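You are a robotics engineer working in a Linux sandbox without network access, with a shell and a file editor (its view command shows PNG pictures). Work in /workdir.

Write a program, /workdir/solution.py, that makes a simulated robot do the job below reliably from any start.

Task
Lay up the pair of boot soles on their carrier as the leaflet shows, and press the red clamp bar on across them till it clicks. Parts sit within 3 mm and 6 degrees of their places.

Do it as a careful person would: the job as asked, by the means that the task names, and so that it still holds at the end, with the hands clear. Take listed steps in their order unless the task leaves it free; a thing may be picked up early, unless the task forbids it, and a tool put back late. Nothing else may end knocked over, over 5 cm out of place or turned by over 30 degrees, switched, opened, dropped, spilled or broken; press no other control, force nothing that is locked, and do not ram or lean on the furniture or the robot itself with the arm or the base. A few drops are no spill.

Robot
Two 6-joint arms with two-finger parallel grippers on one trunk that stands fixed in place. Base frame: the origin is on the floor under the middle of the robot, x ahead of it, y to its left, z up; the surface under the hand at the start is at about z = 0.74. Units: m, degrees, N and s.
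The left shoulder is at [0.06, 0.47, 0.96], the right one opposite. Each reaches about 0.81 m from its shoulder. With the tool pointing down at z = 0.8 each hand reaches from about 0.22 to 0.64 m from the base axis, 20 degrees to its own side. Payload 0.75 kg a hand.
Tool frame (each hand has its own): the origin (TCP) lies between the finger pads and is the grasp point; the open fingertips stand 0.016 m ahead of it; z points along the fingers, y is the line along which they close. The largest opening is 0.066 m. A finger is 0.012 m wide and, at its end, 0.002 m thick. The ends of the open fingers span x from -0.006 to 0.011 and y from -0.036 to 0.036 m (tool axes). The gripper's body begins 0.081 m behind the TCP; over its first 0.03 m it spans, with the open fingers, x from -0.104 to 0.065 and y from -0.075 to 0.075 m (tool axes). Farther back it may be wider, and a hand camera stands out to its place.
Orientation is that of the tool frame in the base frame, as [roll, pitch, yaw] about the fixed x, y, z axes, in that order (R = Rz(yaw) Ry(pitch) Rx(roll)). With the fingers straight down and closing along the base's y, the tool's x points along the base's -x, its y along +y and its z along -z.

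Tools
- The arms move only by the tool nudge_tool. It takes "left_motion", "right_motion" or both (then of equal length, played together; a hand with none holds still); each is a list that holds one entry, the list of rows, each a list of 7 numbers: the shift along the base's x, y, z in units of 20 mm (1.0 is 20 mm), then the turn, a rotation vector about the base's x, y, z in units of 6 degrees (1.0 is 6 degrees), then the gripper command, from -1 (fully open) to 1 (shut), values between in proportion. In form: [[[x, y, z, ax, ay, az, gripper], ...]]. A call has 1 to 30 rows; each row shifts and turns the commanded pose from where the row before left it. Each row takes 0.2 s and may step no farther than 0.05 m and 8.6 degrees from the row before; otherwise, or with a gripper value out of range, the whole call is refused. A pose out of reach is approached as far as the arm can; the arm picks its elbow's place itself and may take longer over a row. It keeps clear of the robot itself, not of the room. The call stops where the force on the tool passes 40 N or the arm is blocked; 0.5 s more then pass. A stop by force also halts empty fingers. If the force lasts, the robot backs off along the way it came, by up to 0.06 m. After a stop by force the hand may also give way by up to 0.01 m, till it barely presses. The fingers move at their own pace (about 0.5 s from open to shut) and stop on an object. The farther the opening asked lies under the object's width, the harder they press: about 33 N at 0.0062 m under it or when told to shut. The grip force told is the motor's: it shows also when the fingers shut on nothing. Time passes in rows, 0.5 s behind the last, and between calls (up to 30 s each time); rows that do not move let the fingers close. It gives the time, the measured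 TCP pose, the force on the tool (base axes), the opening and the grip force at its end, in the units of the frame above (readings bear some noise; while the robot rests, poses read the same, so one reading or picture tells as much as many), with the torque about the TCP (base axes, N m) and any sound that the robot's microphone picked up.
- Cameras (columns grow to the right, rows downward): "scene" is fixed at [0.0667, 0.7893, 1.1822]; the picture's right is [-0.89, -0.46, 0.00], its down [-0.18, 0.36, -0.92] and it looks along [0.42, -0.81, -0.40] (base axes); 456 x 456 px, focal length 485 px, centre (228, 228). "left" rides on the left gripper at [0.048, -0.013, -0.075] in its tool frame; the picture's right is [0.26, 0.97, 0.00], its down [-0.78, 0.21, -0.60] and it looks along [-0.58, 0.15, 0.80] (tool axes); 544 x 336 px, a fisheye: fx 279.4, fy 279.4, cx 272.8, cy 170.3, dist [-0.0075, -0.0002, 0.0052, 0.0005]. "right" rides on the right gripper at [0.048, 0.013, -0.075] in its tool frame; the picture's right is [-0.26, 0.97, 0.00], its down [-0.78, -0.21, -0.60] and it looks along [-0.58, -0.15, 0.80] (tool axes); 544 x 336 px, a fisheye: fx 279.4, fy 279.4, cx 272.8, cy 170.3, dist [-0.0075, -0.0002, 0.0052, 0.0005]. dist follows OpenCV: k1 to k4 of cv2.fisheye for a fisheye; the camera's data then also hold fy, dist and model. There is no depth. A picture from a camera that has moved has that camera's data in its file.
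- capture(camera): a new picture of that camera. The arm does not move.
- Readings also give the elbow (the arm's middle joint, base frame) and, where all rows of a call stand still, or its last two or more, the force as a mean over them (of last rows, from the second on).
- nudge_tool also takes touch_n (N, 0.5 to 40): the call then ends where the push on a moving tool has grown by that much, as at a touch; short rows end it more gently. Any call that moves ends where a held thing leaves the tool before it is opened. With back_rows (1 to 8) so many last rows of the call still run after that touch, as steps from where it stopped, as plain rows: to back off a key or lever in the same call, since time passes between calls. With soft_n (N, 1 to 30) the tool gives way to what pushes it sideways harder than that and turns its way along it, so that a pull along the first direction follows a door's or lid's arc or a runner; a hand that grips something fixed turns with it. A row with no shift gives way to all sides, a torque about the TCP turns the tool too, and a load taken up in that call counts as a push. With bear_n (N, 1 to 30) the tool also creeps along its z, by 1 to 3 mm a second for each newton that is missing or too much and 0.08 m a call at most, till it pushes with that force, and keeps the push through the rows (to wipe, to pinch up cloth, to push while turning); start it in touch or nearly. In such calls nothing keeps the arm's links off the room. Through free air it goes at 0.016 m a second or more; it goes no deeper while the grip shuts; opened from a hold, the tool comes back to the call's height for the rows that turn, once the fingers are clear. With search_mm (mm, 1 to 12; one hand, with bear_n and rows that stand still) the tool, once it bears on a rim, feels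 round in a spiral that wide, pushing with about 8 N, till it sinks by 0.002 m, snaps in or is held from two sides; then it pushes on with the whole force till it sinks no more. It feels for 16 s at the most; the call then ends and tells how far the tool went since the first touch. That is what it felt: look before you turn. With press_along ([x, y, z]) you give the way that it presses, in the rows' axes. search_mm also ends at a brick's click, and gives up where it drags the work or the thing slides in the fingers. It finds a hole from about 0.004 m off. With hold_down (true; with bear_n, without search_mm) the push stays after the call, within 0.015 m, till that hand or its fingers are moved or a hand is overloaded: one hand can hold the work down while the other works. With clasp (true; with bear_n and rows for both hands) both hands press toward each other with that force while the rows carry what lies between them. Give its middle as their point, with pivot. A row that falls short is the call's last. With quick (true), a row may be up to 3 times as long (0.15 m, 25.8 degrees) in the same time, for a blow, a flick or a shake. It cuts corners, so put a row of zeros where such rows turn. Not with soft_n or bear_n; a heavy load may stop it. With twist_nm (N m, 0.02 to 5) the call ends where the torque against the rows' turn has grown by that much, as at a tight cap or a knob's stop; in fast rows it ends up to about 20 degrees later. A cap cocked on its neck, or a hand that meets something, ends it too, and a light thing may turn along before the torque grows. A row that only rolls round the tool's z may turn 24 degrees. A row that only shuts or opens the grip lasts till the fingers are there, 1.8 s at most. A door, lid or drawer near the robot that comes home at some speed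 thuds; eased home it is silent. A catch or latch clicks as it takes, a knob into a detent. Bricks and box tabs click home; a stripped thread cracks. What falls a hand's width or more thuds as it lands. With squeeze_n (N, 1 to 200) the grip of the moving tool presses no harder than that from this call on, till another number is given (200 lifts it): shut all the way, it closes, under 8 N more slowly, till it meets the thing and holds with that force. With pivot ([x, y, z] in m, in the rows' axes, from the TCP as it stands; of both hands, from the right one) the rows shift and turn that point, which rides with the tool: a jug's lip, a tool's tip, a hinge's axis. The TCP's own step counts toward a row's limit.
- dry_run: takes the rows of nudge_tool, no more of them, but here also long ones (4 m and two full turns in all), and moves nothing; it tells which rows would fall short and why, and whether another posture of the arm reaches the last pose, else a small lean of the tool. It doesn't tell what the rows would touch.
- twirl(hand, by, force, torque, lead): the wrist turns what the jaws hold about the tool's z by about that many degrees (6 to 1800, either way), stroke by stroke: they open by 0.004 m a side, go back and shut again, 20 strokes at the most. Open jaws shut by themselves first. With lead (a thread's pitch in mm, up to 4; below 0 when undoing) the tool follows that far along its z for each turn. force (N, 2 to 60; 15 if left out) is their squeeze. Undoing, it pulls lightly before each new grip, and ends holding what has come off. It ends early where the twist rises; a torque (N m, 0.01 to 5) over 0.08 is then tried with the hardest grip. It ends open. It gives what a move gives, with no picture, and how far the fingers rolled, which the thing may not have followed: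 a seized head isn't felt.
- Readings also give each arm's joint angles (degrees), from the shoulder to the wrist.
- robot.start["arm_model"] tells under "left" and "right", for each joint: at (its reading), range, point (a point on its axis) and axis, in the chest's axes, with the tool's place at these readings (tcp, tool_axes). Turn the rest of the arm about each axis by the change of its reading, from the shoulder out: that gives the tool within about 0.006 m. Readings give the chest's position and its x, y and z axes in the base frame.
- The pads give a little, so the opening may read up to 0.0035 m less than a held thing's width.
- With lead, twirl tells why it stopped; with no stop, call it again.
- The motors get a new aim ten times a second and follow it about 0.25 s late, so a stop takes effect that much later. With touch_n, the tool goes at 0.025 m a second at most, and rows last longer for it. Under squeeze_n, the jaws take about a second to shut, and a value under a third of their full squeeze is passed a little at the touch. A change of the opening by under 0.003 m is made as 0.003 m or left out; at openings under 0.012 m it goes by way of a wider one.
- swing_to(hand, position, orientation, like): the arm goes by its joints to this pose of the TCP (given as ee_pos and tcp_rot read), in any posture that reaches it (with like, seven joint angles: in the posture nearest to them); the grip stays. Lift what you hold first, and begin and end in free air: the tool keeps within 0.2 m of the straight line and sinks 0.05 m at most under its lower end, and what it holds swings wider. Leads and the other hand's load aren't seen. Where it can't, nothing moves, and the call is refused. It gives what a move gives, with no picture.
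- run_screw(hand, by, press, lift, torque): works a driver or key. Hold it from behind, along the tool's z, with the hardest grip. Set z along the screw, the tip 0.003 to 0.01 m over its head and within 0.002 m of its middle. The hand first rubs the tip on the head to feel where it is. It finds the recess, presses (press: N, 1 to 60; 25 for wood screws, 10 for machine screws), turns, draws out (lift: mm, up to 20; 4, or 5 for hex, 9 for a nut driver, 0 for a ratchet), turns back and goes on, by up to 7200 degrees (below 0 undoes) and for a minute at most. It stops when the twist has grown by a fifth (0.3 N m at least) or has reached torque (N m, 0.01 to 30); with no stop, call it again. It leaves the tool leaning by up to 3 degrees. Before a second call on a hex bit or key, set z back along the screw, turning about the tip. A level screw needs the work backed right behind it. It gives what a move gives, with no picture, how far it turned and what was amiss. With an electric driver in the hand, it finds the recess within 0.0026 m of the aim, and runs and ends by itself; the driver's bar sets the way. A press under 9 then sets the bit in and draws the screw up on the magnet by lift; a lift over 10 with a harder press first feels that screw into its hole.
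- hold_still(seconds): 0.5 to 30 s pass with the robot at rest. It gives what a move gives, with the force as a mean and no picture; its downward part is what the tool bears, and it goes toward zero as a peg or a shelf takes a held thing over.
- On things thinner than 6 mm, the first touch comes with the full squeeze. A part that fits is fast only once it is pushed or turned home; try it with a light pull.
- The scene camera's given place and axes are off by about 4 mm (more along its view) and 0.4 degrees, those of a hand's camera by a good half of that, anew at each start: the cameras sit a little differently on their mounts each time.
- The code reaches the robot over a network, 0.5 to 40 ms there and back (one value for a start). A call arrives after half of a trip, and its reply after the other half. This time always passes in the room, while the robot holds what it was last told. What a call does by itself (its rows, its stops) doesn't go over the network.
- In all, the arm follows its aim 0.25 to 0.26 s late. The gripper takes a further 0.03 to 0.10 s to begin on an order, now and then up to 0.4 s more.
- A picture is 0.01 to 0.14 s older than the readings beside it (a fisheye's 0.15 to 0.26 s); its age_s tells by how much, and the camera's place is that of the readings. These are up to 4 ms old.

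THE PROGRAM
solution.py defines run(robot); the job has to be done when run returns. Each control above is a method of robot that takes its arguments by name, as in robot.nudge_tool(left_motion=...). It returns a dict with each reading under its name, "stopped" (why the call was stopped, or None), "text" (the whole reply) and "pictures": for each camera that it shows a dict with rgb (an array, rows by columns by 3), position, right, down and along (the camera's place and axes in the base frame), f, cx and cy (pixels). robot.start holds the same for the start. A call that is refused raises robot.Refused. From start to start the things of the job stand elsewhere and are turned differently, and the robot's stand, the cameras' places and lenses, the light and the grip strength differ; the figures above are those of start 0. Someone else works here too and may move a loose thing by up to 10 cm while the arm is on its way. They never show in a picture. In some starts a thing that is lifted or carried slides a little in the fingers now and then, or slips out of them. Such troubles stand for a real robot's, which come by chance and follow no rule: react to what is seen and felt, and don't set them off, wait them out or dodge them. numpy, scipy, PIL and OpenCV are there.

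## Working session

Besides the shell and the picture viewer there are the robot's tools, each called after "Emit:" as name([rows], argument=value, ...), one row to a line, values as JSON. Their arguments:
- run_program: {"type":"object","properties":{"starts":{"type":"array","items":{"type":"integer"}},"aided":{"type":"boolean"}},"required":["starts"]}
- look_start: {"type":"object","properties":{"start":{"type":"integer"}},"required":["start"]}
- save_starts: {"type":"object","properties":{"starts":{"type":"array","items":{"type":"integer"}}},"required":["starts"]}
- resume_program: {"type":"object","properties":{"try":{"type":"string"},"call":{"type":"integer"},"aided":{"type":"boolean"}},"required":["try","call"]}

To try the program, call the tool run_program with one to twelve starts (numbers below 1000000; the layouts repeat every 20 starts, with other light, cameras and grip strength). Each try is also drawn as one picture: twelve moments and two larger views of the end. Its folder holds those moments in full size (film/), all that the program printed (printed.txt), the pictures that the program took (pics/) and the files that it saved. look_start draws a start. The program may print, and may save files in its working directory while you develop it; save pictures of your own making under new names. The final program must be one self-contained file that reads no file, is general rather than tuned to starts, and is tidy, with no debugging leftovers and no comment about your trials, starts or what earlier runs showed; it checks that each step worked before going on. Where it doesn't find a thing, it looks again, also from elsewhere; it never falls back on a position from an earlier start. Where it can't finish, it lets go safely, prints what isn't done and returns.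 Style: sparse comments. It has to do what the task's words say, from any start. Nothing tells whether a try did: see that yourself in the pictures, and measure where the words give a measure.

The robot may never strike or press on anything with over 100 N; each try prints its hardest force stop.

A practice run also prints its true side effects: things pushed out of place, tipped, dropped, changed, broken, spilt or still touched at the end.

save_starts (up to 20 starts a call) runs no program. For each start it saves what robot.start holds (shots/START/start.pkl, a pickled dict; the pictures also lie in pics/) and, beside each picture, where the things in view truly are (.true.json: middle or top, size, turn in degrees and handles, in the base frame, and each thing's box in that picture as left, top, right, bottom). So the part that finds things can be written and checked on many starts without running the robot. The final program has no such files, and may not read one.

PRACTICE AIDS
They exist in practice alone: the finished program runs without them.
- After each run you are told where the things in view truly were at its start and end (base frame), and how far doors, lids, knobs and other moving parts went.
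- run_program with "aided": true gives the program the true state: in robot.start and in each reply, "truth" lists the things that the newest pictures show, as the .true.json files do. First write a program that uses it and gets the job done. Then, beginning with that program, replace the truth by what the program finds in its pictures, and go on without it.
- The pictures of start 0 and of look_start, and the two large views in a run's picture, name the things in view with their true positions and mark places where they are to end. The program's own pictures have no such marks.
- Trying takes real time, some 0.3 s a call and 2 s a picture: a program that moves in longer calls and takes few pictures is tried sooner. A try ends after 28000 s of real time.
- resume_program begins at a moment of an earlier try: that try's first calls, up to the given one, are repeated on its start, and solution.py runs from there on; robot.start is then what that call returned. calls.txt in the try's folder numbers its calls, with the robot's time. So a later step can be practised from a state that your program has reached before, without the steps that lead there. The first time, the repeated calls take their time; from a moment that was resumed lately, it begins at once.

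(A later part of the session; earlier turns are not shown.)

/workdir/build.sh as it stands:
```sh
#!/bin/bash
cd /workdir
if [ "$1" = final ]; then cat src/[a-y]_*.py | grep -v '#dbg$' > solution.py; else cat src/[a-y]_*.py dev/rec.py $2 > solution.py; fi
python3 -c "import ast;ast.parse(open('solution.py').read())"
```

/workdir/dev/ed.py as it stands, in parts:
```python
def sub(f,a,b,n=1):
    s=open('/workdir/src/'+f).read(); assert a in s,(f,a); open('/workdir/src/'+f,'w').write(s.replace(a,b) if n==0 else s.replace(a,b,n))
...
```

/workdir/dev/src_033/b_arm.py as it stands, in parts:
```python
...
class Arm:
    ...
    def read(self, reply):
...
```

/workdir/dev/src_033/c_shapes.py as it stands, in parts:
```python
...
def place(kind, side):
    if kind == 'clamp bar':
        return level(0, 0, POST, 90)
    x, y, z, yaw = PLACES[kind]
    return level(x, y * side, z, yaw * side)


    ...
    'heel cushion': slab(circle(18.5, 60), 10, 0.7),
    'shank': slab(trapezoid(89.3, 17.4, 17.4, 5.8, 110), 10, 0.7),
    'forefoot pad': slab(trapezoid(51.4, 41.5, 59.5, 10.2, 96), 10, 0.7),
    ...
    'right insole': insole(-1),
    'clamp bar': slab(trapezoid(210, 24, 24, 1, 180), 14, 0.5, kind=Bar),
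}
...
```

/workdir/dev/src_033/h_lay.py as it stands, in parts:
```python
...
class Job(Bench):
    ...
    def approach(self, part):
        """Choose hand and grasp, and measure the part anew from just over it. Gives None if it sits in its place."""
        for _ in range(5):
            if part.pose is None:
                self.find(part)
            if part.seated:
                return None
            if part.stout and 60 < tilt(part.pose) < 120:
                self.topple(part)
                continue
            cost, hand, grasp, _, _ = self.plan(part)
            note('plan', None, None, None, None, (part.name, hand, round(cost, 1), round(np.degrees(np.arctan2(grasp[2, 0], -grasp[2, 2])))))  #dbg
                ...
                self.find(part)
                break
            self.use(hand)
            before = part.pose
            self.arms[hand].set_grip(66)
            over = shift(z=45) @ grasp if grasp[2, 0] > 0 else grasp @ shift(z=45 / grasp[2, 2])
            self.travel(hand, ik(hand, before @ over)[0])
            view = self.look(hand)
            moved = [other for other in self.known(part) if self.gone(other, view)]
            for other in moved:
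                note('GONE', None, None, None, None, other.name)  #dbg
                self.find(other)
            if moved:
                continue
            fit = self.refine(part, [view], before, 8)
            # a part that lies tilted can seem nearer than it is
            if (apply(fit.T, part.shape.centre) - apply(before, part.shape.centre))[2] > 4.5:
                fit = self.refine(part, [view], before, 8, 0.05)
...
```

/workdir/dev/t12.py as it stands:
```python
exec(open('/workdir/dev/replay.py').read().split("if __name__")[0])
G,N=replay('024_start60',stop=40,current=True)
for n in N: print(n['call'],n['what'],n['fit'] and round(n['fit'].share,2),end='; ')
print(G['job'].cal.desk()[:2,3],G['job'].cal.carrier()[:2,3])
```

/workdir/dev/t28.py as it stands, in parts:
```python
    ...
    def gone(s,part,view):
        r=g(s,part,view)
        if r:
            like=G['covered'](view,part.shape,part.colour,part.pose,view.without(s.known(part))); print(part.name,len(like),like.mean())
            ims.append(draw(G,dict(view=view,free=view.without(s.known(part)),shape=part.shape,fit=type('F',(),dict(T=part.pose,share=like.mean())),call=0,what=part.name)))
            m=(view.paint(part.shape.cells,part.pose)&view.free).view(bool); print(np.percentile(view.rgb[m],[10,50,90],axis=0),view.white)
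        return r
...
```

View /workdir/v/a.png

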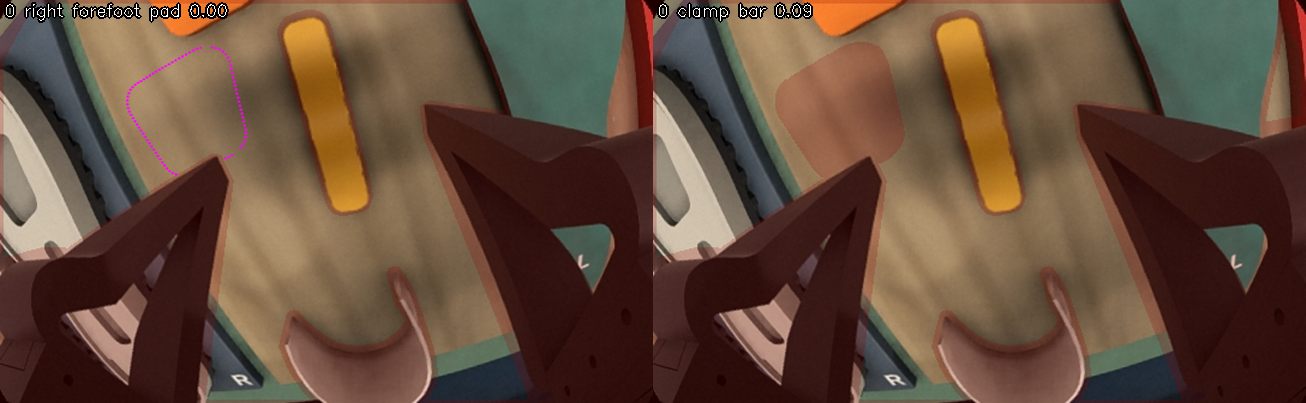

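```bash
cd /workdir; python3 - <<'E'
exec(open('/workdir/dev/ed.py').read())
sub('c_shapes.py',"14, 0.5, kind=Bar)","14, 0.5, 10, Bar)")
sub('c_shapes.py',"5.8, 110), 10, 0.7)","5.8, 110), 10, 0.7, 4)")
sub('h_lay.py','''Gives None if it sits in its place."""
''','''Gives None if it sits in its place."""
        sought = []
''')
sub('h_lay.py',"""if self.gone(other, view)]
""","""if other not in sought and self.gone(other, view)]
            sought += moved
""")
E
dev/n.sh 033_start259 36 118 110 | grep -v dry; echo; dev/n.sh 033_start244 36 148 110 | grep -v dry;  echo; dev/n.sh 033_start258 100 190 110 | grep -v dry; python3 dev/calls.py 033_start259 44 112 cushion | grep pic | cut -c1-100
```

```text
36 left heel cushion sh0.89 n180 [0.21 -1.01 -0.16 -0.02 0.01 -0. 0.89 0.02]
36 left shank sh0.87 n330 [2.15 -1.06 1.05 -0.16 0.12 5.23 0.87 0.2 ]
36 left shank sh0.76 n330 [-0.86 0.75 1.28 -0.31 0.04 5.03 0.76 0.31]
36 left forefoot pad sh0.88 n251 [2.86 0.2 0.01 -0.28 0.21 -0.21 0.88 0.34]
36 left forefoot pad sh0.70 n250 [1.45 -0.82 0.05 -0. 0.37 9.38 0.7 0.37]
36 left heel counter sh0.87 n284 [3.55 -1.23 0.67 0.07 0.35 -3.8 0.87 0.35]
36 left heel counter sh0.65 n288 [2.93 3.43 -1.36 0.18 -0.06 17.25 0.65 0.19]
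36 left toe guard sh0.85 n392 [0.33 0.41 -1.85 0.26 -0.48 0.25 0.85 0.54]
36 left insole sh0.53 n393 [2.62 -3.29 0.79 -0.51 -0.37 1.41 0.53 0.63]
36 right insole sh0.91 n394 [2.22 -0.24 0.78 -1.92 0.17 0.25 0.91 1.93]
36 right heel cushion sh0.86 n159 [0.83 -0.74 0.68 -0.01 0.03 -0. 0.86 0.03]
36 right shank sh0.89 n285 [1.15 0.03 0.79 0.42 -0.08 3.65 0.89 0.43]
36 right forefoot pad sh0.88 n207 [2.51 -0.21 -0.93 -0.39 0.44 -0.21 0.88 0.59]
36 right forefoot pad sh0.69 n205 [1.06 0.27 -1.91 -0.13 0.2 9.35 0.69 0.24]
36 right heel counter sh0.85 n240 [1.34 0.78 -0.73 -0.54 0.01 -1.67 0.85 0.54]
36 right toe guard sh0.82 n353 [-2.47 2.44 -3.9 2.19 3.26 3.92 0.82 3.93]
36 right toe guard sh0.45 n382 [1.18 3.82 -0.47 0.33 0.74 -7.59 0.45 0.82]
36 left insole sh0.92 n443 [0.92 -1.82 1.63 2.46 -0.28 -0.41 0.92 2.48]
36 clamp bar sh0.84 n255 [0.42 -6.13 -3.27 0.95 0.88 0.28 0.84 1.29]
36 clamp bar sh0.68 n265 [-2.38 -6.22 -3.79 0.65 0.88 0.33 0.68 1.09]
36 plan left heel cushion left 0.2 10
39 left heel cushion sh0.77 n60 [1.78 -0.27 -0.19 0.1 -0.07 -0. 0.77 0.1 ]
51 poke [1.7 -0.55 0.29 1.78 5.1 5.37 0.2 ]
62 poke [0.66 -0.9 0.07 1.11 3.77 3.97 2.5 ]
69 poke [0.46 -1.02 -0.37 1.12 3.85 4.04 1.6 ]
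74 poke [1.17 -0.4 0.08 1.24 4.47 4.6 -0.3 ]
83 poke [-0.69 -0.62 -0.09 0.93 3.44 3.76 0.9 ]
98 poke [0.68 -1.18 -0.08 1.37 4.11 4.35 4. ]
111 poke [-0.3 1.05 0.31 1.09 2.31 2.52 3.5 ]
118 left heel cushion sh0.85 n120 [-0.35 0.5 1.03 0.48 -0.21 -0.25 0.85 0.53]
118 inspect [-0.35 0.5 1.03 0.48 -0.21 -0.25 0.85]
118 plan right heel cushion right 0.2 10

36 left heel cushion sh0.92 n120 [-0.5 -0.16 -0.36 0.03 0.15 -0. 0.92 0.15]
36 left shank sh0.88 n321 [-0.45 0.47 -0.97 0.32 0.13 -0.06 0.88 0.34]
36 left forefoot pad sh0.96 n270 [2.38 0. -0.62 0.11 0.26 0.12 0.96 0.28]
36 left forefoot pad sh0.72 n265 [0.92 -0.95 -0.89 -0.26 0.06 9.73 0.72 0.27]
36 left heel counter sh0.90 n302 [-0.64 3.06 -2.2 6.09 -6.4 -2.47 0.9 8.83]
36 left toe guard sh0.92 n395 [-0.04 0.77 -2.08 -0.33 -0.45 0.49 0.92 0.55]
36 left insole sh0.53 n377 [2.1 4.76 -1.02 0.17 -1.07 -3.18 0.53 1.09]
36 right insole sh0.96 n379 [1.65 -0.33 -0.21 -2.28 0.27 0.29 0.96 2.29]
36 right heel cushion sh0.88 n120 [-0.33 -0.09 -0.36 0.09 0.01 0. 0.88 0.09]
36 right shank sh0.89 n330 [0.52 -0.64 -0.25 0.41 -0.02 -2.91 0.89 0.41]
36 right shank sh0.89 n330 [0.52 -0.64 -0.24 0.41 -0.04 7.07 0.89 0.41]
36 right forefoot pad sh0.94 n251 [2.11 1.58 -0.51 0.1 0.47 -2.52 0.94 0.48]
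36 right forefoot pad sh0.75 n252 [0.63 0.11 -0.73 0.05 0.37 -2.54 0.75 0.37]
36 right heel counter sh0.83 n310 [0.24 -1.24 -1.48 0.07 0.14 -6.07 0.83 0.16]
36 right toe guard sh0.93 n351 [0.31 -3.97 -3.03 -5.91 5.3 -3.23 0.93 7.93]
36 right toe guard sh0.57 n320 [3.7 -3.55 -1.27 -0.92 1.51 14.72 0.57 1.77]
36 left insole sh0.95 n389 [1.86 -1.35 -0.14 2.12 0.01 -2.51 0.95 2.12]
36 clamp bar sh0.96 n244 [-0.68 -4.11 -1.73 -0.13 -0.16 -2.08 0.96 0.21]
36 clamp bar sh0.95 n248 [13.95 -4.19 -1.83 -0.12 -0.16 -2.11 0.95 0.2 ]
36 plan left heel cushion left 0.2 10
39 left heel cushion sh0.82 n60 [0.31 -0.15 0.42 0.05 -0.11 -0.04 0.82 0.09]
49 TROUBLE the fingers missed the left heel cushion
51 plan left heel cushion left 0.2 10
53 GONE left toe guard
60 left toe guard sh0.83 n394 [0.05 0.98 -0.15 -0.85 0.48 1.63 0.83 0.98]
64 left toe guard sh0.88 n359 [-0.21 -0.85 -0.31 0.24 -0.19 -0.13 0.88 0.68]
64 plan left heel cushion left 0.2 10
66 left heel cushion sh0.76 n60 [-0.49 6.63 -0.33 -0.01 -0.01 -0.01 0.76 0.01]
79 poke [0.5 -0.32 0.28 0.6 3.94 4.05 1.9 ]
90 poke [-0.65 -0.9 0. 1.11 4.8 4.98 1.7 ]
97 poke [1.47 -3.24 0.2 3.54 5.48 5.74 -0.5 ]
108 poke [0.67 -0.04 -0.12 0.67 3.76 3.9 0.6 ]
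119 poke [-0.72 -0.99 -0.35 1.22 4.18 4.22 4.2 ]
132 poke [0.21 -0.49 0.26 0.53 3.77 3.88 4.6 ]
141 poke [-0.47 -0.15 0.11 0.49 3.83 3.97 5.1 ]
148 left heel cushion sh0.89 n120 [-0.34 -0.62 1.21 0.69 0.51 0.05 0.89 0.86]
148 inspect [-0.34 -0.62 1.21 0.69 0.51 0.05 0.89]
148 plan right heel cushion right 0.2 10

100 right heel cushion sh0.89 n120 [0.18 0.67 1.01 -0.3 0.66 -0.04 0.89 0.72]
100 inspect [0.18 0.67 1.01 -0.3 0.66 -0.04 0.89]
100 plan left shank left 0.3 10
103 left shank sh0.87 n110 [-0.82 0.73 -0.23 0.09 -0.17 0.17 0.87 0.64]
123 poke [-2.07 1.12 -0.76 2.53 3.54 8.52 5.4 ]
136 poke [-0.62 0.49 0.26 0.68 4.28 6.52 3.2 ]
143 poke [-1.42 0.15 -0.16 1.42 5.63 7.49 1. ]
150 poke [-2.2 3.1 0.07 3.75 6.29 8.28 1.9 ]
161 poke [-1.6 0.74 0.26 1.68 4.52 7.4 3.3 ]
170 poke [-0.5 0.47 0.35 0.7 2.68 4.37 0.5 ]
175 poke [-3.43 1.22 -0.53 3.72 4.6 7.99 1.6 ]
182 left shank sh0.75 n212 [3.01 0.05 4.66 0. -1.57 -1.78 0.75 1.57]
182 inspect [3.01 0.05 4.66 0. -1.57 -1.78 0.75]
184 left shank sh0.74 n323 [2.72 -0.78 1.97 0.59 -1.79 -0.98 0.74 1.88]
184 inspect [2.72 -0.78 1.97 0.59 -1.79 -0.98 0.74]
184 TROUBLE the left shank does not sit in its place
186 plan left shank left 0.3 10
188 left shank sh0.86 n110 [0.44 1.05 2.05 0.2 -0.58 0.36 0.86 2.5 ]
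44 pic [('cushion', [388, 130, 777], 142.0, 0), ('cushion', [454, -269, 754], -169.0, 0)]
46 pic [('cushion', [384, 26, 791], 142.0, 1), ('cushion', [454, -269, 754], -169.0, 0)]
51 pic [('cushion', [386, 23, 782], 142.0, 0), ('cushion', [454, -269, 754], -169.0, 0)]
53 pic [('cushion', [385, 25, 792], 143.0, 1), ('cushion', [454, -269, 754], -169.0, 0)]
62 pic [('cushion', [385, 23, 781], 143.0, 0), ('cushion', [454, -269, 754], -169.0, 0)]
64 pic [('cushion', [384, 24, 792], 143.0, 0), ('cushion', [454, -269, 754], -169.0, 0)]
69 pic [('cushion', [384, 23, 781], 143.0, 1), ('cushion', [454, -269, 754], -169.0, 0)]
71 pic [('cushion', [385, 24, 793], 142.0, 1), ('cushion', [454, -269, 754], -169.0, 0)]
74 pic [('cushion', [386, 24, 782], 143.0, 0), ('cushion', [454, -269, 754], -169.0, 0)]
76 pic [('cushion', [386, 25, 794], 142.0, 0), ('cushion', [454, -269, 754], -169.0, 0)]
83 pic [('cushion', [384, 25, 779], 142.0, 0), ('cushion', [454, -269, 754], -169.0, 0)]
85 pic [('cushion', [383, 26, 791], 142.0, 0), ('cushion', [454, -269, 754], -169.0, 0)]
98 pic [('cushion', [385, 23, 781], 142.0, 1), ('cushion', [454, -269, 754], -169.0, 0)]
100 pic [('cushion', [386, 24, 793], 142.0, 0), ('cushion', [454, -269, 754], -169.0, 0)]
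111 pic [('cushion', [384, 25, 779], 142.0, 0), ('cushion', [454, -269, 754], -169.0, 0)]
```

```bash
cd /workdir; python3 dev/tplan.py 0 3 17:55; python3 dev/t12.py | tail -c 600; ./build.sh dev; cp -r src dev/src_034
```

```text
[504, 504, 294, 294, 294, 294, 358, 358, 464, 464, 158, 158, 275] 519
0 [488   0] 0.2l10 0.2r10 0.2l15 0.9r10 0.9l25 1.0r25 0.5l10 0.5r10 1.3l35 1.3r35 7.3r-15l5 6.1l15r-0 0.7r25 2s
3 [488 100] 0.2l10 0.2r10 0.2l15 2.7r35 0.2l10 7.6r15r40 0.5l10 0.5r10 0.7l20 3.4r40 9.3r35l-0 2.1l-10 5.7r30 6s
17 [533 -50] 0.2l10 0.2r10 0.5l25 0.2r10 9.6l25l40 2.7r25 0.5l10 0.5r10 7.1l45 2.0r40 7.9r-0r30 9.1l40r-0 3.4r30 6s
; 29 carrier 0.96; 32 carrier 0.91; 34 carrier 0.95; 36 left heel cushion 0.88; 36 left shank 0.77; 36 left forefoot pad 0.95; 36 left forefoot pad 0.72; 36 left heel counter 0.82; 36 left toe guard 0.87; 36 left insole 0.55; 36 left insole 0.59; 36 right insole 0.95; 36 right heel cushion 0.88; 36 right shank 0.92; 36 right shank 0.76; 36 right forefoot pad 0.92; 36 right forefoot pad 0.71; 36 right heel counter 0.81; 36 right toe guard 0.9; 36 left insole 0.95; 36 left insole 0.95; 36 clamp bar 0.96; 36 clamp bar 0.76; 36 plan None; 39 left heel cushion 0.88; [488.56   2.12] [488.56   2.12]
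```

Emit:
run_program(starts=[247,260,261,262,263,264,265,266,269,270,273,277], aided=true)

```text
start 247: the program ran to its end; ended at 1076 s after 488 calls; force stops 0; side effects: none; picture: runs/034_start247/film.png
truly, at the start (base frame, m): sole carrier middle [0.438, 0.0, 0.769], turned -90.0 degrees; heel counter middle [0.318, 0.205, 0.775], turned -90.0 degrees; toe guard middle [0.563, 0.208, 0.766], turned -90.0 degrees; heel cushion middle [0.408, 0.195, 0.754], turned -90.0 degrees; nylon shank middle [0.471, 0.276, 0.754], turned 84.0 degrees; forefoot pad middle [0.483, 0.2, 0.754], turned -90.0 degrees; left insole middle [0.437, -0.379, 0.763], turned -90.0 degrees; heel counter middle [0.324, -0.237, 0.775], turned -78.0 degrees; toe guard middle [0.616, -0.232, 0.764], turned 47.0 degrees; heel cushion middle [0.408, -0.195, 0.754], turned -90.0 degrees; nylon shank middle [0.458, -0.261, 0.754], turned 85.0 degrees; forefoot pad middle [0.483, -0.2, 0.754], turned -90.0 degrees; right insole middle [0.437, 0.379, 0.763], turned -90.0 degrees; clamp bar middle [0.438, -0.452, 0.756], turned -180.0 degrees; sole parts board middle [0.438, -0.31, 0.75], turned -90.0 degrees; sole parts board middle [0.438, 0.29, 0.75], turned -90.0 degrees
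truly, at the end (base frame, m): sole carrier middle [0.445, -0.004, 0.769], turned -91.0 degrees; heel counter middle [0.328, 0.072, 0.798], turned -92.0 degrees; toe guard middle [0.562, 0.052, 0.789], turned -97.0 degrees; left insole middle [0.444, 0.06, 0.784], turned -91.0 degrees; heel counter middle [0.326, -0.076, 0.798], turned -91.0 degrees; toe guard middle [0.56, -0.065, 0.789], turned -85.0 degrees; right insole middle [0.443, -0.068, 0.784], turned -91.0 degrees; clamp bar middle [0.445, -0.004, 0.794], turned 89.0 degrees; sole parts board middle [0.438, -0.31, 0.75], turned -90.0 degrees; sole parts board middle [0.438, 0.29, 0.75], turned -90.0 degrees; orange t-shirt middle [0.456, -0.698, 0.784], its own corners (two of the hem, then the upper outer ends) [[0.55, -0.689, 0.744], [0.446, -0.717, 0.742], [0.537, -0.569, 0.752], [0.525, -0.757, 0.741]], the middle of its top edge [0.346, -0.665, 0.744], 12% lying open; polishing cloth middle [0.721, 0.388, 0.761], its own corners [[0.674, 0.344, 0.745], [0.721, 0.298, 0.745], [0.779, 0.433, 0.745], [0.659, 0.402, 0.752]], 22% lying open; edge fence middle [0.543, 0.752, 0.769], turned -180.0 degrees; rag tray middle [0.723, 0.365, 0.757], turned -90.0 degrees
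Both soles are laid up and the clamp bar has clicked.

start 260: the program ran to its end; ended at 1048 s after 486 calls; force stops 0; side effects: none; picture: runs/034_start260/film.png
truly, at the start (base frame, m): sole carrier middle [0.488, 0.0, 0.769], turned -90.0 degrees; heel counter middle [0.35, 0.213, 0.775], turned 71.0 degrees; toe guard middle [0.613, 0.208, 0.766], turned -90.0 degrees; heel cushion middle [0.442, 0.195, 0.754], turned -113.0 degrees; nylon shank middle [0.478, 0.278, 0.754], turned -90.0 degrees; forefoot pad middle [0.533, 0.2, 0.754], turned -90.0 degrees; left insole middle [0.48, -0.39, 0.763], turned -87.0 degrees; heel counter middle [0.334, -0.235, 0.775], turned -85.0 degrees; toe guard middle [0.617, -0.225, 0.766], turned -69.0 degrees; heel cushion middle [0.438, -0.243, 0.754], turned 78.0 degrees; nylon shank middle [0.392, -0.327, 0.754], turned -104.0 degrees; forefoot pad middle [0.515, -0.208, 0.754], turned -87.0 degrees; right insole middle [0.487, 0.379, 0.763], turned -90.0 degrees; clamp bar middle [0.485, -0.462, 0.756], turned -177.0 degrees; sole parts board middle [0.488, 0.29, 0.75], turned -90.0 degrees; sole parts board middle [0.477, -0.32, 0.75], turned -87.0 degrees
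truly, at the end (base frame, m): sole carrier middle [0.491, 0.001, 0.769], turned -91.0 degrees; heel counter middle [0.374, 0.076, 0.798], turned -91.0 degrees; toe guard middle [0.608, 0.058, 0.789], turned -97.0 degrees; left insole middle [0.492, 0.066, 0.784], turned -91.0 degrees; heel counter middle [0.372, -0.072, 0.798], turned -90.0 degrees; toe guard middle [0.607, -0.059, 0.789], turned -84.0 degrees; right insole middle [0.49, -0.064, 0.784], turned -91.0 degrees; clamp bar middle [0.491, 0.001, 0.794], turned 89.0 degrees; sole parts board middle [0.477, -0.32, 0.75], turned -87.0 degrees; sole parts board middle [0.488, 0.29, 0.75], turned -90.0 degrees; orange t-shirt middle [0.506, -0.698, 0.784], its own corners (two of the hem, then the upper outer ends) [[0.6, -0.689, 0.744], [0.496, -0.717, 0.742], [0.587, -0.569, 0.752], [0.575, -0.757, 0.741]], the middle of its top edge [0.396, -0.665, 0.744], 12% lying open
Both soles are laid up and the clamp bar has clicked.

start 261: the program ran to its end; ended at 1201 s after 525 calls; force stops 0; side effects: none; picture: runs/034_start261/film.png
truly, at the start (base frame, m): sole carrier middle [0.538, -0.05, 0.769], turned -90.0 degrees; heel counter middle [0.396, 0.161, 0.775], turned 35.0 degrees; toe guard middle [0.69, 0.163, 0.765], turned 176.0 degrees; heel cushion middle [0.498, 0.131, 0.754], turned -25.0 degrees; nylon shank middle [0.56, 0.228, 0.754], turned -94.0 degrees; forefoot pad middle [0.583, 0.15, 0.754], turned -90.0 degrees; left insole middle [0.537, -0.429, 0.763], turned -90.0 degrees; heel counter middle [0.43, -0.272, 0.775], turned 78.0 degrees; toe guard middle [0.714, -0.285, 0.764], turned -98.0 degrees; heel cushion middle [0.532, -0.279, 0.754],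 turned 85.0 degrees; nylon shank middle [0.528, -0.328, 0.754], turned -90.0 degrees; forefoot pad middle [0.619, -0.246, 0.754], turned -176.0 degrees; right insole middle [0.537, 0.329, 0.763], turned -90.0 degrees; clamp bar middle [0.573, -0.514, 0.756], turned -178.0 degrees; sole parts board middle [0.538, -0.36, 0.75], turned -90.0 degrees
truly, at the end (base frame, m): sole carrier middle [0.515, -0.056, 0.769], turned -91.0 degrees; heel counter middle [0.397, 0.019, 0.798], turned -90.0 degrees; toe guard middle [0.632, 0.001, 0.789], turned -97.0 degrees; left insole middle [0.513, 0.008, 0.784], turned -91.0 degrees; heel counter middle [0.396, -0.128, 0.798], turned -90.0 degrees; toe guard middle [0.63, -0.115, 0.789], turned -83.0 degrees; right insole middle [0.513, -0.12, 0.784], turned -90.0 degrees; clamp bar middle [0.515, -0.056, 0.794], turned 89.0 degrees; sole parts board middle [0.538, -0.36, 0.75], turned -90.0 degrees; sole parts board middle [0.538, 0.24, 0.75], turned -90.0 degrees; orange t-shirt middle [0.556, -0.748, 0.784], its own corners (two of the hem, then the upper outer ends) [[0.65, -0.739, 0.744], [0.546, -0.767, 0.742], [0.637, -0.619, 0.752], [0.625, -0.807, 0.741]], the middle of its top edge [0.446, -0.715, 0.744], 12% lying open
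Both soles are laid up and the clamp bar has clicked.

start 262: the program ran to its end; ended at 1157 s after 533 calls; force stops 0; side effects: none; picture: runs/034_start262/film.png
truly, at the start (base frame, m): sole carrier middle [0.488, 0.0, 0.769], turned -90.0 degrees; heel counter middle [0.306, 0.216, 0.772], turned 90.0 degrees; toe guard middle [0.613, 0.208, 0.766], turned -90.0 degrees; heel cushion middle [0.433, 0.175, 0.754], turned -123.0 degrees; nylon shank middle [0.505, 0.285, 0.754], turned 119.0 degrees; forefoot pad middle [0.532, 0.211, 0.754], turned 170.0 degrees; left insole middle [0.487, -0.379, 0.763], turned -90.0 degrees; heel counter middle [0.32, -0.196, 0.775], turned 99.0 degrees; toe guard middle [0.659, -0.201, 0.764], turned 177.0 degrees; heel cushion middle [0.458, -0.195, 0.754], turned -90.0 degrees; nylon shank middle [0.454, -0.289, 0.754], turned -173.0 degrees; forefoot pad middle [0.541, -0.244, 0.754], turned 165.0 degrees; right insole middle [0.487, 0.379, 0.763], turned -90.0 degrees; clamp bar middle [0.488, -0.452, 0.756], turned 180.0 degrees; sole parts board middle [0.488, 0.29, 0.75], turned -90.0 degrees; sole parts board middle [0.488, -0.31, 0.75], turned -90.0 degrees
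truly, at the end (base frame, m): sole carrier middle [0.487, 0.0, 0.769], turned -90.0 degrees; heel counter middle [0.369, 0.074, 0.798], turned -90.0 degrees; toe guard middle [0.604, 0.058, 0.789], turned -97.0 degrees; left insole middle [0.487, 0.064, 0.784], turned -90.0 degrees; heel counter middle [0.369, -0.073, 0.798], turned -92.0 degrees; toe guard middle [0.604, -0.059, 0.789], turned -84.0 degrees; right insole middle [0.487, -0.065, 0.784], turned -90.0 degrees; clamp bar middle [0.487, 0.0, 0.794], turned 90.0 degrees; sole parts board middle [0.488, 0.29, 0.75], turned -90.0 degrees; sole parts board middle [0.488, -0.31, 0.75], turned -90.0 degrees; orange t-shirt middle [0.506, -0.698, 0.784], its own corners (two of the hem, then the upper outer ends) [[0.6, -0.689, 0.744], [0.496, -0.717, 0.742], [0.587, -0.569, 0.752], [0.575, -0.757, 0.741]], the middle of its top edge [0.396, -0.665, 0.744], 12% lying open
Both soles are laid up and the clamp bar has clicked.

start 263: the program ran to its end; ended at 1159 s after 538 calls; force stops 0; side effects: none; picture: runs/034_start263/film.png
truly, at the start (base frame, m): sole carrier middle [0.488, 0.1, 0.769], turned -90.0 degrees; heel counter middle [0.342, 0.3, 0.775], turned -149.0 degrees; toe guard middle [0.632, 0.324, 0.766], turned -73.0 degrees; heel cushion middle [0.449, 0.28, 0.754], turned 79.0 degrees; nylon shank middle [0.494, 0.377, 0.754], turned 117.0 degrees; forefoot pad middle [0.533, 0.3, 0.754], turned -90.0 degrees; left insole middle [0.487, -0.279, 0.763], turned -90.0 degrees; heel counter middle [0.377, -0.15, 0.775], turned -178.0 degrees; toe guard middle [0.613, -0.108, 0.766], turned -90.0 degrees; heel cushion middle [0.43, -0.077, 0.754], turned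 -42.0 degrees; nylon shank middle [0.652, -0.22, 0.754], turned 172.0 degrees; forefoot pad middle [0.533, -0.1, 0.754], turned -90.0 degrees; right insole middle [0.487, 0.479, 0.763], turned -90.0 degrees; clamp bar middle [0.5, -0.363, 0.756], turned -1.0 degrees; sole parts board middle [0.488, 0.39, 0.75], turned -90.0 degrees; sole parts board middle [0.488, -0.21, 0.75], turned -90.0 degrees
truly, at the end (base frame, m): sole carrier middle [0.479, 0.083, 0.769], turned -89.0 degrees; heel counter middle [0.36, 0.156, 0.798], turned -90.0 degrees; toe guard middle [0.594, 0.144, 0.789], turned -95.0 degrees; left insole middle [0.476, 0.148, 0.784], turned -89.0 degrees; heel counter middle [0.362, 0.008, 0.798], turned -88.0 degrees; toe guard middle [0.596, 0.026, 0.789], turned -84.0 degrees; right insole middle [0.479, 0.019, 0.784], turned -89.0 degrees; clamp bar middle [0.479, 0.083, 0.794], turned 91.0 degrees; sole parts board middle [0.488, 0.39, 0.75], turned -90.0 degrees; orange t-shirt middle [0.506, -0.598, 0.784], its own corners (two of the hem, then the upper outer ends) [[0.6, -0.589, 0.744], [0.496, -0.617, 0.742], [0.587, -0.469, 0.752], [0.575, -0.657, 0.741]], the middle of its top edge [0.396, -0.565, 0.744], 12% lying open; sole parts board middle [0.487, -0.212, 0.75], turned -89.0 degrees
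Both soles are laid up and the clamp bar has clicked.

start 264: the program ran to its end; ended at 2109 s after 709 calls; force stops 0; side effects: none; picture: runs/034_start264/film.png
truly, at the start (base frame, m): sole carrier middle [0.488, -0.05, 0.769], turned -90.0 degrees; heel counter middle [0.33, 0.181, 0.773], turned -173.0 degrees; toe guard middle [0.613, 0.158, 0.766], turned -90.0 degrees; heel cushion middle [0.458, 0.145, 0.754], turned -90.0 degrees; nylon shank middle [0.478, 0.228, 0.754], turned -90.0 degrees; forefoot pad middle [0.533, 0.15, 0.754], turned -90.0 degrees; left insole middle [0.5, -0.44, 0.763], turned -93.0 degrees; heel counter middle [0.352, -0.256, 0.775], turned 33.0 degrees; toe guard middle [0.661, -0.245, 0.765], turned 177.0 degrees; heel cushion middle [0.479, -0.255, 0.754], turned -92.0 degrees; nylon shank middle [0.534, -0.385, 0.754], turned -93.0 degrees; forefoot pad middle [0.554, -0.263, 0.754], turned -92.0 degrees; right insole middle [0.487, 0.329, 0.763], turned -90.0 degrees; clamp bar middle [0.498, -0.513, 0.756], turned 178.0 degrees; sole parts board middle [0.504, -0.371, 0.75], turned -92.0 degrees; sole parts board middle [0.488, 0.24, 0.75], turned -90.0 degrees
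truly, at the end (base frame, m): sole carrier middle [0.488, -0.05, 0.769], turned -90.0 degrees; heel counter middle [0.33, 0.181, 0.773], turned -173.0 degrees; toe guard middle [0.613, 0.158, 0.766], turned -90.0 degrees; heel cushion middle [0.385, 0.024, 0.777], turned -90.0 degrees; nylon shank middle [0.466, 0.024, 0.777], turned -92.0 degrees; forefoot pad middle [0.533, 0.15, 0.754], turned -90.0 degrees; left insole middle [0.496, -0.45, 0.763], turned -100.0 degrees; heel counter middle [0.352, -0.256, 0.775], turned 33.0 degrees; toe guard middle [0.662, -0.245, 0.765], turned 177.0 degrees; heel cushion middle [0.384, -0.124, 0.777], turned -92.0 degrees; nylon shank middle [0.539, -0.42, 0.754], turned -65.0 degrees; forefoot pad middle [0.554, -0.263, 0.754], turned -92.0 degrees; right insole middle [0.487, 0.329, 0.763], turned -90.0 degrees; clamp bar middle [0.498, -0.516, 0.756], turned 175.0 degrees; sole parts board middle [0.504, -0.371, 0.75], turned -92.0 degrees; sole parts board middle [0.488, 0.24, 0.75], turned -90.0 degrees
Stopped: there is no way to take the right shank.
Not done: lay the right shank, lay the left forefoot pad, lay the right forefoot pad, lay the left heel counter, lay the right heel counter, lay the left toe guard, lay the right toe guard, lay the left insole, lay the right insole, lay the clamp bar, press the clamp bar on

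start 265: the program ran to its end; ended at 1181 s after 551 calls; force stops 0; side effects: none; picture: runs/034_start265/film.png
truly, at the start (base frame, m): sole carrier middle [0.488, 0.05, 0.769], turned -90.0 degrees; heel counter middle [0.357, 0.295, 0.775], turned 6.0 degrees; toe guard middle [0.613, 0.258, 0.766], turned -90.0 degrees; heel cushion middle [0.458, 0.245, 0.754], turned -90.0 degrees; nylon shank middle [0.478, 0.328, 0.754], turned -90.0 degrees; forefoot pad middle [0.533, 0.25, 0.754], turned -90.0 degrees; left insole middle [0.488, -0.329, 0.763], turned -90.0 degrees; heel counter middle [0.324, -0.173, 0.774], turned 18.0 degrees; toe guard middle [0.661, -0.16, 0.764], turned -100.0 degrees; heel cushion middle [0.428, -0.14, 0.754], turned 110.0 degrees; nylon shank middle [0.436, -0.239, 0.754], turned -122.0 degrees; forefoot pad middle [0.533, -0.15, 0.754], turned -90.0 degrees; right insole middle [0.487, 0.429, 0.763], turned -90.0 degrees; clamp bar middle [0.488, -0.402, 0.756], turned -180.0 degrees; sole parts board middle [0.488, 0.34, 0.75], turned -90.0 degrees; sole parts board middle [0.488, -0.26, 0.75], turned -90.0 degrees
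truly, at the end (base frame, m): sole carrier middle [0.486, 0.05, 0.769], turned -90.0 degrees; heel counter middle [0.368, 0.124, 0.798], turned -89.0 degrees; toe guard middle [0.603, 0.109, 0.789], turned -96.0 degrees; left insole middle [0.486, 0.115, 0.784], turned -90.0 degrees; heel counter middle [0.368, -0.024, 0.798], turned -90.0 degrees; toe guard middle [0.603, -0.009, 0.789], turned -83.0 degrees; right insole middle [0.485, -0.014, 0.784], turned -90.0 degrees; clamp bar middle [0.486, 0.05, 0.794], turned 90.0 degrees; sole parts board middle [0.488, 0.34, 0.75], turned -90.0 degrees; sole parts board middle [0.488, -0.26, 0.75], turned -90.0 degrees; orange t-shirt middle [0.507, -0.647, 0.784], its own corners (two of the hem, then the upper outer ends) [[0.601, -0.639, 0.744], [0.496, -0.667, 0.742], [0.587, -0.518, 0.752], [0.575, -0.707, 0.741]], the middle of its top edge [0.396, -0.615, 0.744], 12% lying open
Both soles are laid up and the clamp bar has clicked.

start 266: the program ran to its end; ended at 1699 s after 747 calls; force stops 0; side effects: none; picture: runs/034_start266/film.png
truly, at the start (base frame, m): sole carrier middle [0.538, 0.05, 0.769], turned -90.0 degrees; heel counter middle [0.413, 0.271, 0.775], turned 76.0 degrees; toe guard middle [0.663, 0.258, 0.766], turned -90.0 degrees; heel cushion middle [0.508, 0.245, 0.754], turned -90.0 degrees; nylon shank middle [0.528, 0.328, 0.754], turned -90.0 degrees; forefoot pad middle [0.583, 0.25, 0.754], turned -90.0 degrees; left insole middle [0.548, -0.336, 0.763], turned -89.0 degrees; heel counter middle [0.411, -0.162, 0.775], turned -167.0 degrees; toe guard middle [0.693, -0.175, 0.766], turned 117.0 degrees; heel cushion middle [0.525, -0.192, 0.754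], turned -54.0 degrees; nylon shank middle [0.442, -0.275, 0.754], turned 86.0 degrees; forefoot pad middle [0.59, -0.156, 0.754], turned -89.0 degrees; right insole middle [0.537, 0.429, 0.763], turned -90.0 degrees; clamp bar middle [0.55, -0.409, 0.756], turned -179.0 degrees; sole parts board middle [0.538, 0.34, 0.75], turned -90.0 degrees
truly, at the end (base frame, m): sole carrier middle [0.58, 0.045, 0.769], turned -94.0 degrees; heel counter middle [0.468, 0.127, 0.798], turned -94.0 degrees; toe guard middle [0.7, 0.095, 0.789], turned -101.0 degrees; left insole middle [0.583, 0.11, 0.784], turned -94.0 degrees; heel counter middle [0.457, -0.021, 0.798], turned -93.0 degrees; toe guard middle [0.692, -0.022, 0.789], turned -87.0 degrees; right insole middle [0.575, -0.02, 0.784], turned -94.0 degrees; clamp bar middle [0.55, -0.409, 0.756], turned -179.0 degrees; sole parts board middle [0.538, 0.34, 0.75], turned -90.0 degrees; sole parts board middle [0.547, -0.267, 0.75], turned -89.0 degrees; orange t-shirt middle [0.556, -0.648, 0.784], its own corners (two of the hem, then the upper outer ends) [[0.65, -0.639, 0.744], [0.546, -0.667, 0.742], [0.637, -0.519, 0.752], [0.625, -0.707, 0.741]], the middle of its top edge [0.446, -0.615, 0.744], 12% lying open
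Stopped: there is no way to take the clamp bar.
Not done: lay the clamp bar, press the clamp bar on

start 269: the program ran to its end; ended at 1065 s after 467 calls; force stops 0; side effects: none; picture: runs/034_start269/film.png
truly, at the start (base frame, m): sole carrier middle [0.488, 0.0, 0.769], turned -90.0 degrees; heel counter middle [0.32, 0.202, 0.773], turned 166.0 degrees; toe guard middle [0.613, 0.208, 0.766], turned -90.0 degrees; heel cushion middle [0.458, 0.195, 0.754], turned -90.0 degrees; nylon shank middle [0.478, 0.278, 0.754], turned -90.0 degrees; forefoot pad middle [0.533, 0.2, 0.754], turned -90.0 degrees; left insole middle [0.487, -0.379, 0.763], turned -90.0 degrees; heel counter middle [0.35, -0.22, 0.775], turned 52.0 degrees; toe guard middle [0.627, -0.252, 0.766], turned 12.0 degrees; heel cushion middle [0.465, -0.219, 0.754], turned -80.0 degrees; nylon shank middle [0.469, -0.301, 0.754], turned -160.0 degrees; forefoot pad middle [0.533, -0.2, 0.754], turned -90.0 degrees; right insole middle [0.487, 0.379, 0.763], turned -90.0 degrees; clamp bar middle [0.488, -0.452, 0.756], turned -180.0 degrees; sole parts board middle [0.488, 0.29, 0.75], turned -90.0 degrees; sole parts board middle [0.488, -0.31, 0.75], turned -90.0 degrees
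truly, at the end (base frame, m): sole carrier middle [0.487, 0.001, 0.769], turned -90.0 degrees; heel counter middle [0.369, 0.076, 0.798], turned -90.0 degrees; toe guard middle [0.604, 0.06, 0.789], turned -97.0 degrees; left insole middle [0.486, 0.067, 0.784], turned -90.0 degrees; heel counter middle [0.369, -0.073, 0.798], turned -89.0 degrees; toe guard middle [0.604, -0.057, 0.789], turned -83.0 degrees; right insole middle [0.486, -0.064, 0.784], turned -90.0 degrees; clamp bar middle [0.487, 0.001, 0.794], turned 90.0 degrees; sole parts board middle [0.488, -0.31, 0.75], turned -90.0 degrees; sole parts board middle [0.488, 0.29, 0.75], turned -90.0 degrees; orange t-shirt middle [0.506, -0.698, 0.784], its own corners (two of the hem, then the upper outer ends) [[0.6, -0.689, 0.744], [0.496, -0.717, 0.742], [0.587, -0.569, 0.752], [0.575, -0.757, 0.741]], the middle of its top edge [0.396, -0.665, 0.744], 12% lying open
Both soles are laid up and the clamp bar has clicked.

start 270: the program ran to its end; ended at 1418 s after 672 calls; force stops 0; side effects: none; picture: runs/034_start270/film.png
truly, at the start (base frame, m): sole carrier middle [0.488, 0.05, 0.769], turned -90.0 degrees; heel counter middle [0.368, 0.255, 0.775], turned -90.0 degrees; toe guard middle [0.636, 0.297, 0.766], turned -77.0 degrees; heel cushion middle [0.44, 0.231, 0.754], turned 156.0 degrees; nylon shank middle [0.506, 0.332, 0.754], turned 50.0 degrees; forefoot pad middle [0.533, 0.25, 0.754], turned -90.0 degrees; left insole middle [0.487, -0.329, 0.763], turned -90.0 degrees; heel counter middle [0.334, -0.15, 0.774], turned -1.0 degrees; toe guard middle [0.622, -0.202, 0.766], turned 68.0 degrees; heel cushion middle [0.47, -0.143, 0.754], turned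 83.0 degrees; nylon shank middle [0.412, -0.248, 0.754], turned 57.0 degrees; forefoot pad middle [0.533, -0.15, 0.754], turned -90.0 degrees; right insole middle [0.487, 0.429, 0.763], turned -90.0 degrees; clamp bar middle [0.488, -0.402, 0.756], turned -180.0 degrees; sole parts board middle [0.488, 0.34, 0.75], turned -90.0 degrees; sole parts board middle [0.488, -0.26, 0.75], turned -90.0 degrees
truly, at the end (base frame, m): sole carrier middle [0.489, 0.051, 0.769], turned -90.0 degrees; heel counter middle [0.371, 0.125, 0.798], turned -90.0 degrees; toe guard middle [0.605, 0.11, 0.789], turned -96.0 degrees; left insole middle [0.487, 0.116, 0.784], turned -90.0 degrees; heel counter middle [0.371, -0.023, 0.798], turned -90.0 degrees; toe guard middle [0.606, -0.008, 0.789], turned -84.0 degrees; right insole middle [0.488, -0.015, 0.784], turned -90.0 degrees; clamp bar middle [0.489, 0.051, 0.794], turned 90.0 degrees; sole parts board middle [0.488, 0.34, 0.75], turned -90.0 degrees; sole parts board middle [0.488, -0.26, 0.75], turned -90.0 degrees; orange t-shirt middle [0.506, -0.648, 0.784], its own corners (two of the hem, then the upper outer ends) [[0.6, -0.639, 0.744], [0.496, -0.667, 0.742], [0.587, -0.519, 0.752], [0.575, -0.707, 0.741]], the middle of its top edge [0.396, -0.615, 0.744], 12% lying open
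Both soles are laid up and the clamp bar has clicked.

start 273: the program ran to its end; ended at 1288 s after 567 calls; force stops 0; side effects: none; picture: runs/034_start273/film.png
truly, at the start (base frame, m): sole carrier middle [0.538, 0.0, 0.769], turned -90.0 degrees; heel counter middle [0.401, 0.231, 0.775], turned 149.0 degrees; toe guard middle [0.663, 0.208, 0.766], turned -90.0 degrees; heel cushion middle [0.508, 0.195, 0.754], turned -90.0 degrees; nylon shank middle [0.528, 0.278, 0.754], turned -90.0 degrees; forefoot pad middle [0.583, 0.2, 0.754], turned -90.0 degrees; left insole middle [0.537, -0.379, 0.763], turned -90.0 degrees; heel counter middle [0.418, -0.205, 0.775], turned -90.0 degrees; toe guard middle [0.705, -0.247, 0.766], turned 72.0 degrees; heel cushion middle [0.515, -0.175, 0.754], turned 127.0 degrees; nylon shank middle [0.549, -0.282, 0.754], turned -135.0 degrees; forefoot pad middle [0.583, -0.2, 0.754], turned -90.0 degrees; right insole middle [0.537, 0.379, 0.763], turned -90.0 degrees; clamp bar middle [0.538, -0.452, 0.756], turned -180.0 degrees; sole parts board middle [0.538, -0.31, 0.75], turned -90.0 degrees
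truly, at the end (base frame, m): sole carrier middle [0.511, -0.005, 0.769], turned -90.0 degrees; heel counter middle [0.393, 0.069, 0.798], turned -90.0 degrees; toe guard middle [0.628, 0.054, 0.789], turned -97.0 degrees; left insole middle [0.51, 0.06, 0.784], turned -90.0 degrees; heel counter middle [0.394, -0.079, 0.798], turned -90.0 degrees; toe guard middle [0.628, -0.063, 0.789], turned -83.0 degrees; right insole middle [0.511, -0.069, 0.784], turned -90.0 degrees; clamp bar middle [0.511, -0.005, 0.794], turned 91.0 degrees; sole parts board middle [0.538, -0.31, 0.75], turned -90.0 degrees; sole parts board middle [0.538, 0.29, 0.75], turned -90.0 degrees; orange t-shirt middle [0.556, -0.698, 0.784], its own corners (two of the hem, then the upper outer ends) [[0.65, -0.689, 0.744], [0.546, -0.717, 0.742], [0.637, -0.569, 0.752], [0.625, -0.757, 0.741]], the middle of its top edge [0.446, -0.665, 0.744], 12% lying open
Both soles are laid up and the clamp bar has clicked.

start 277: the program ran to its end; ended at 1317 s after 626 calls; force stops 0; side effects: none; picture: runs/034_start277/film.png
truly, at the start (base frame, m): sole carrier middle [0.588, -0.05, 0.769], turned -90.0 degrees; heel counter middle [0.472, 0.206, 0.775], turned 63.0 degrees; toe guard middle [0.713, 0.158, 0.766], turned -90.0 degrees; heel cushion middle [0.558, 0.145, 0.754], turned -90.0 degrees; nylon shank middle [0.609, 0.241, 0.754], turned -166.0 degrees; forefoot pad middle [0.633, 0.15, 0.754], turned -90.0 degrees; left insole middle [0.604, -0.44, 0.763], turned -90.0 degrees; heel counter middle [0.483, -0.25, 0.775], turned -3.0 degrees; toe guard middle [0.747, -0.297, 0.766], turned -103.0 degrees; heel cushion middle [0.576, -0.256, 0.754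], turned -90.0 degrees; nylon shank middle [0.535, -0.345, 0.754], turned -110.0 degrees; forefoot pad middle [0.651, -0.261, 0.754], turned -90.0 degrees; right insole middle [0.587, 0.329, 0.763], turned -90.0 degrees; clamp bar middle [0.604, -0.513, 0.756], turned 180.0 degrees; edge fence middle [0.693, 0.702, 0.769], turned -180.0 degrees; plate board middle [0.693, 0.768, 0.75], turned -90.0 degrees
truly, at the end (base frame, m): sole carrier middle [0.564, -0.047, 0.769], turned -90.0 degrees; heel counter middle [0.446, 0.027, 0.798], turned -90.0 degrees; toe guard middle [0.681, 0.011, 0.789], turned -98.0 degrees; left insole middle [0.564, 0.019, 0.784], turned -90.0 degrees; heel counter middle [0.446, -0.121, 0.798], turned -90.0 degrees; toe guard middle [0.68, -0.106, 0.789], turned -84.0 degrees; right insole middle [0.563, -0.112, 0.784], turned -91.0 degrees; clamp bar middle [0.564, -0.047, 0.794], turned -91.0 degrees; sole parts board middle [0.605, -0.371, 0.75], turned -90.0 degrees; sole parts board middle [0.588, 0.24, 0.75], turned -90.0 degrees
Both soles are laid up and the clamp bar has clicked.
```

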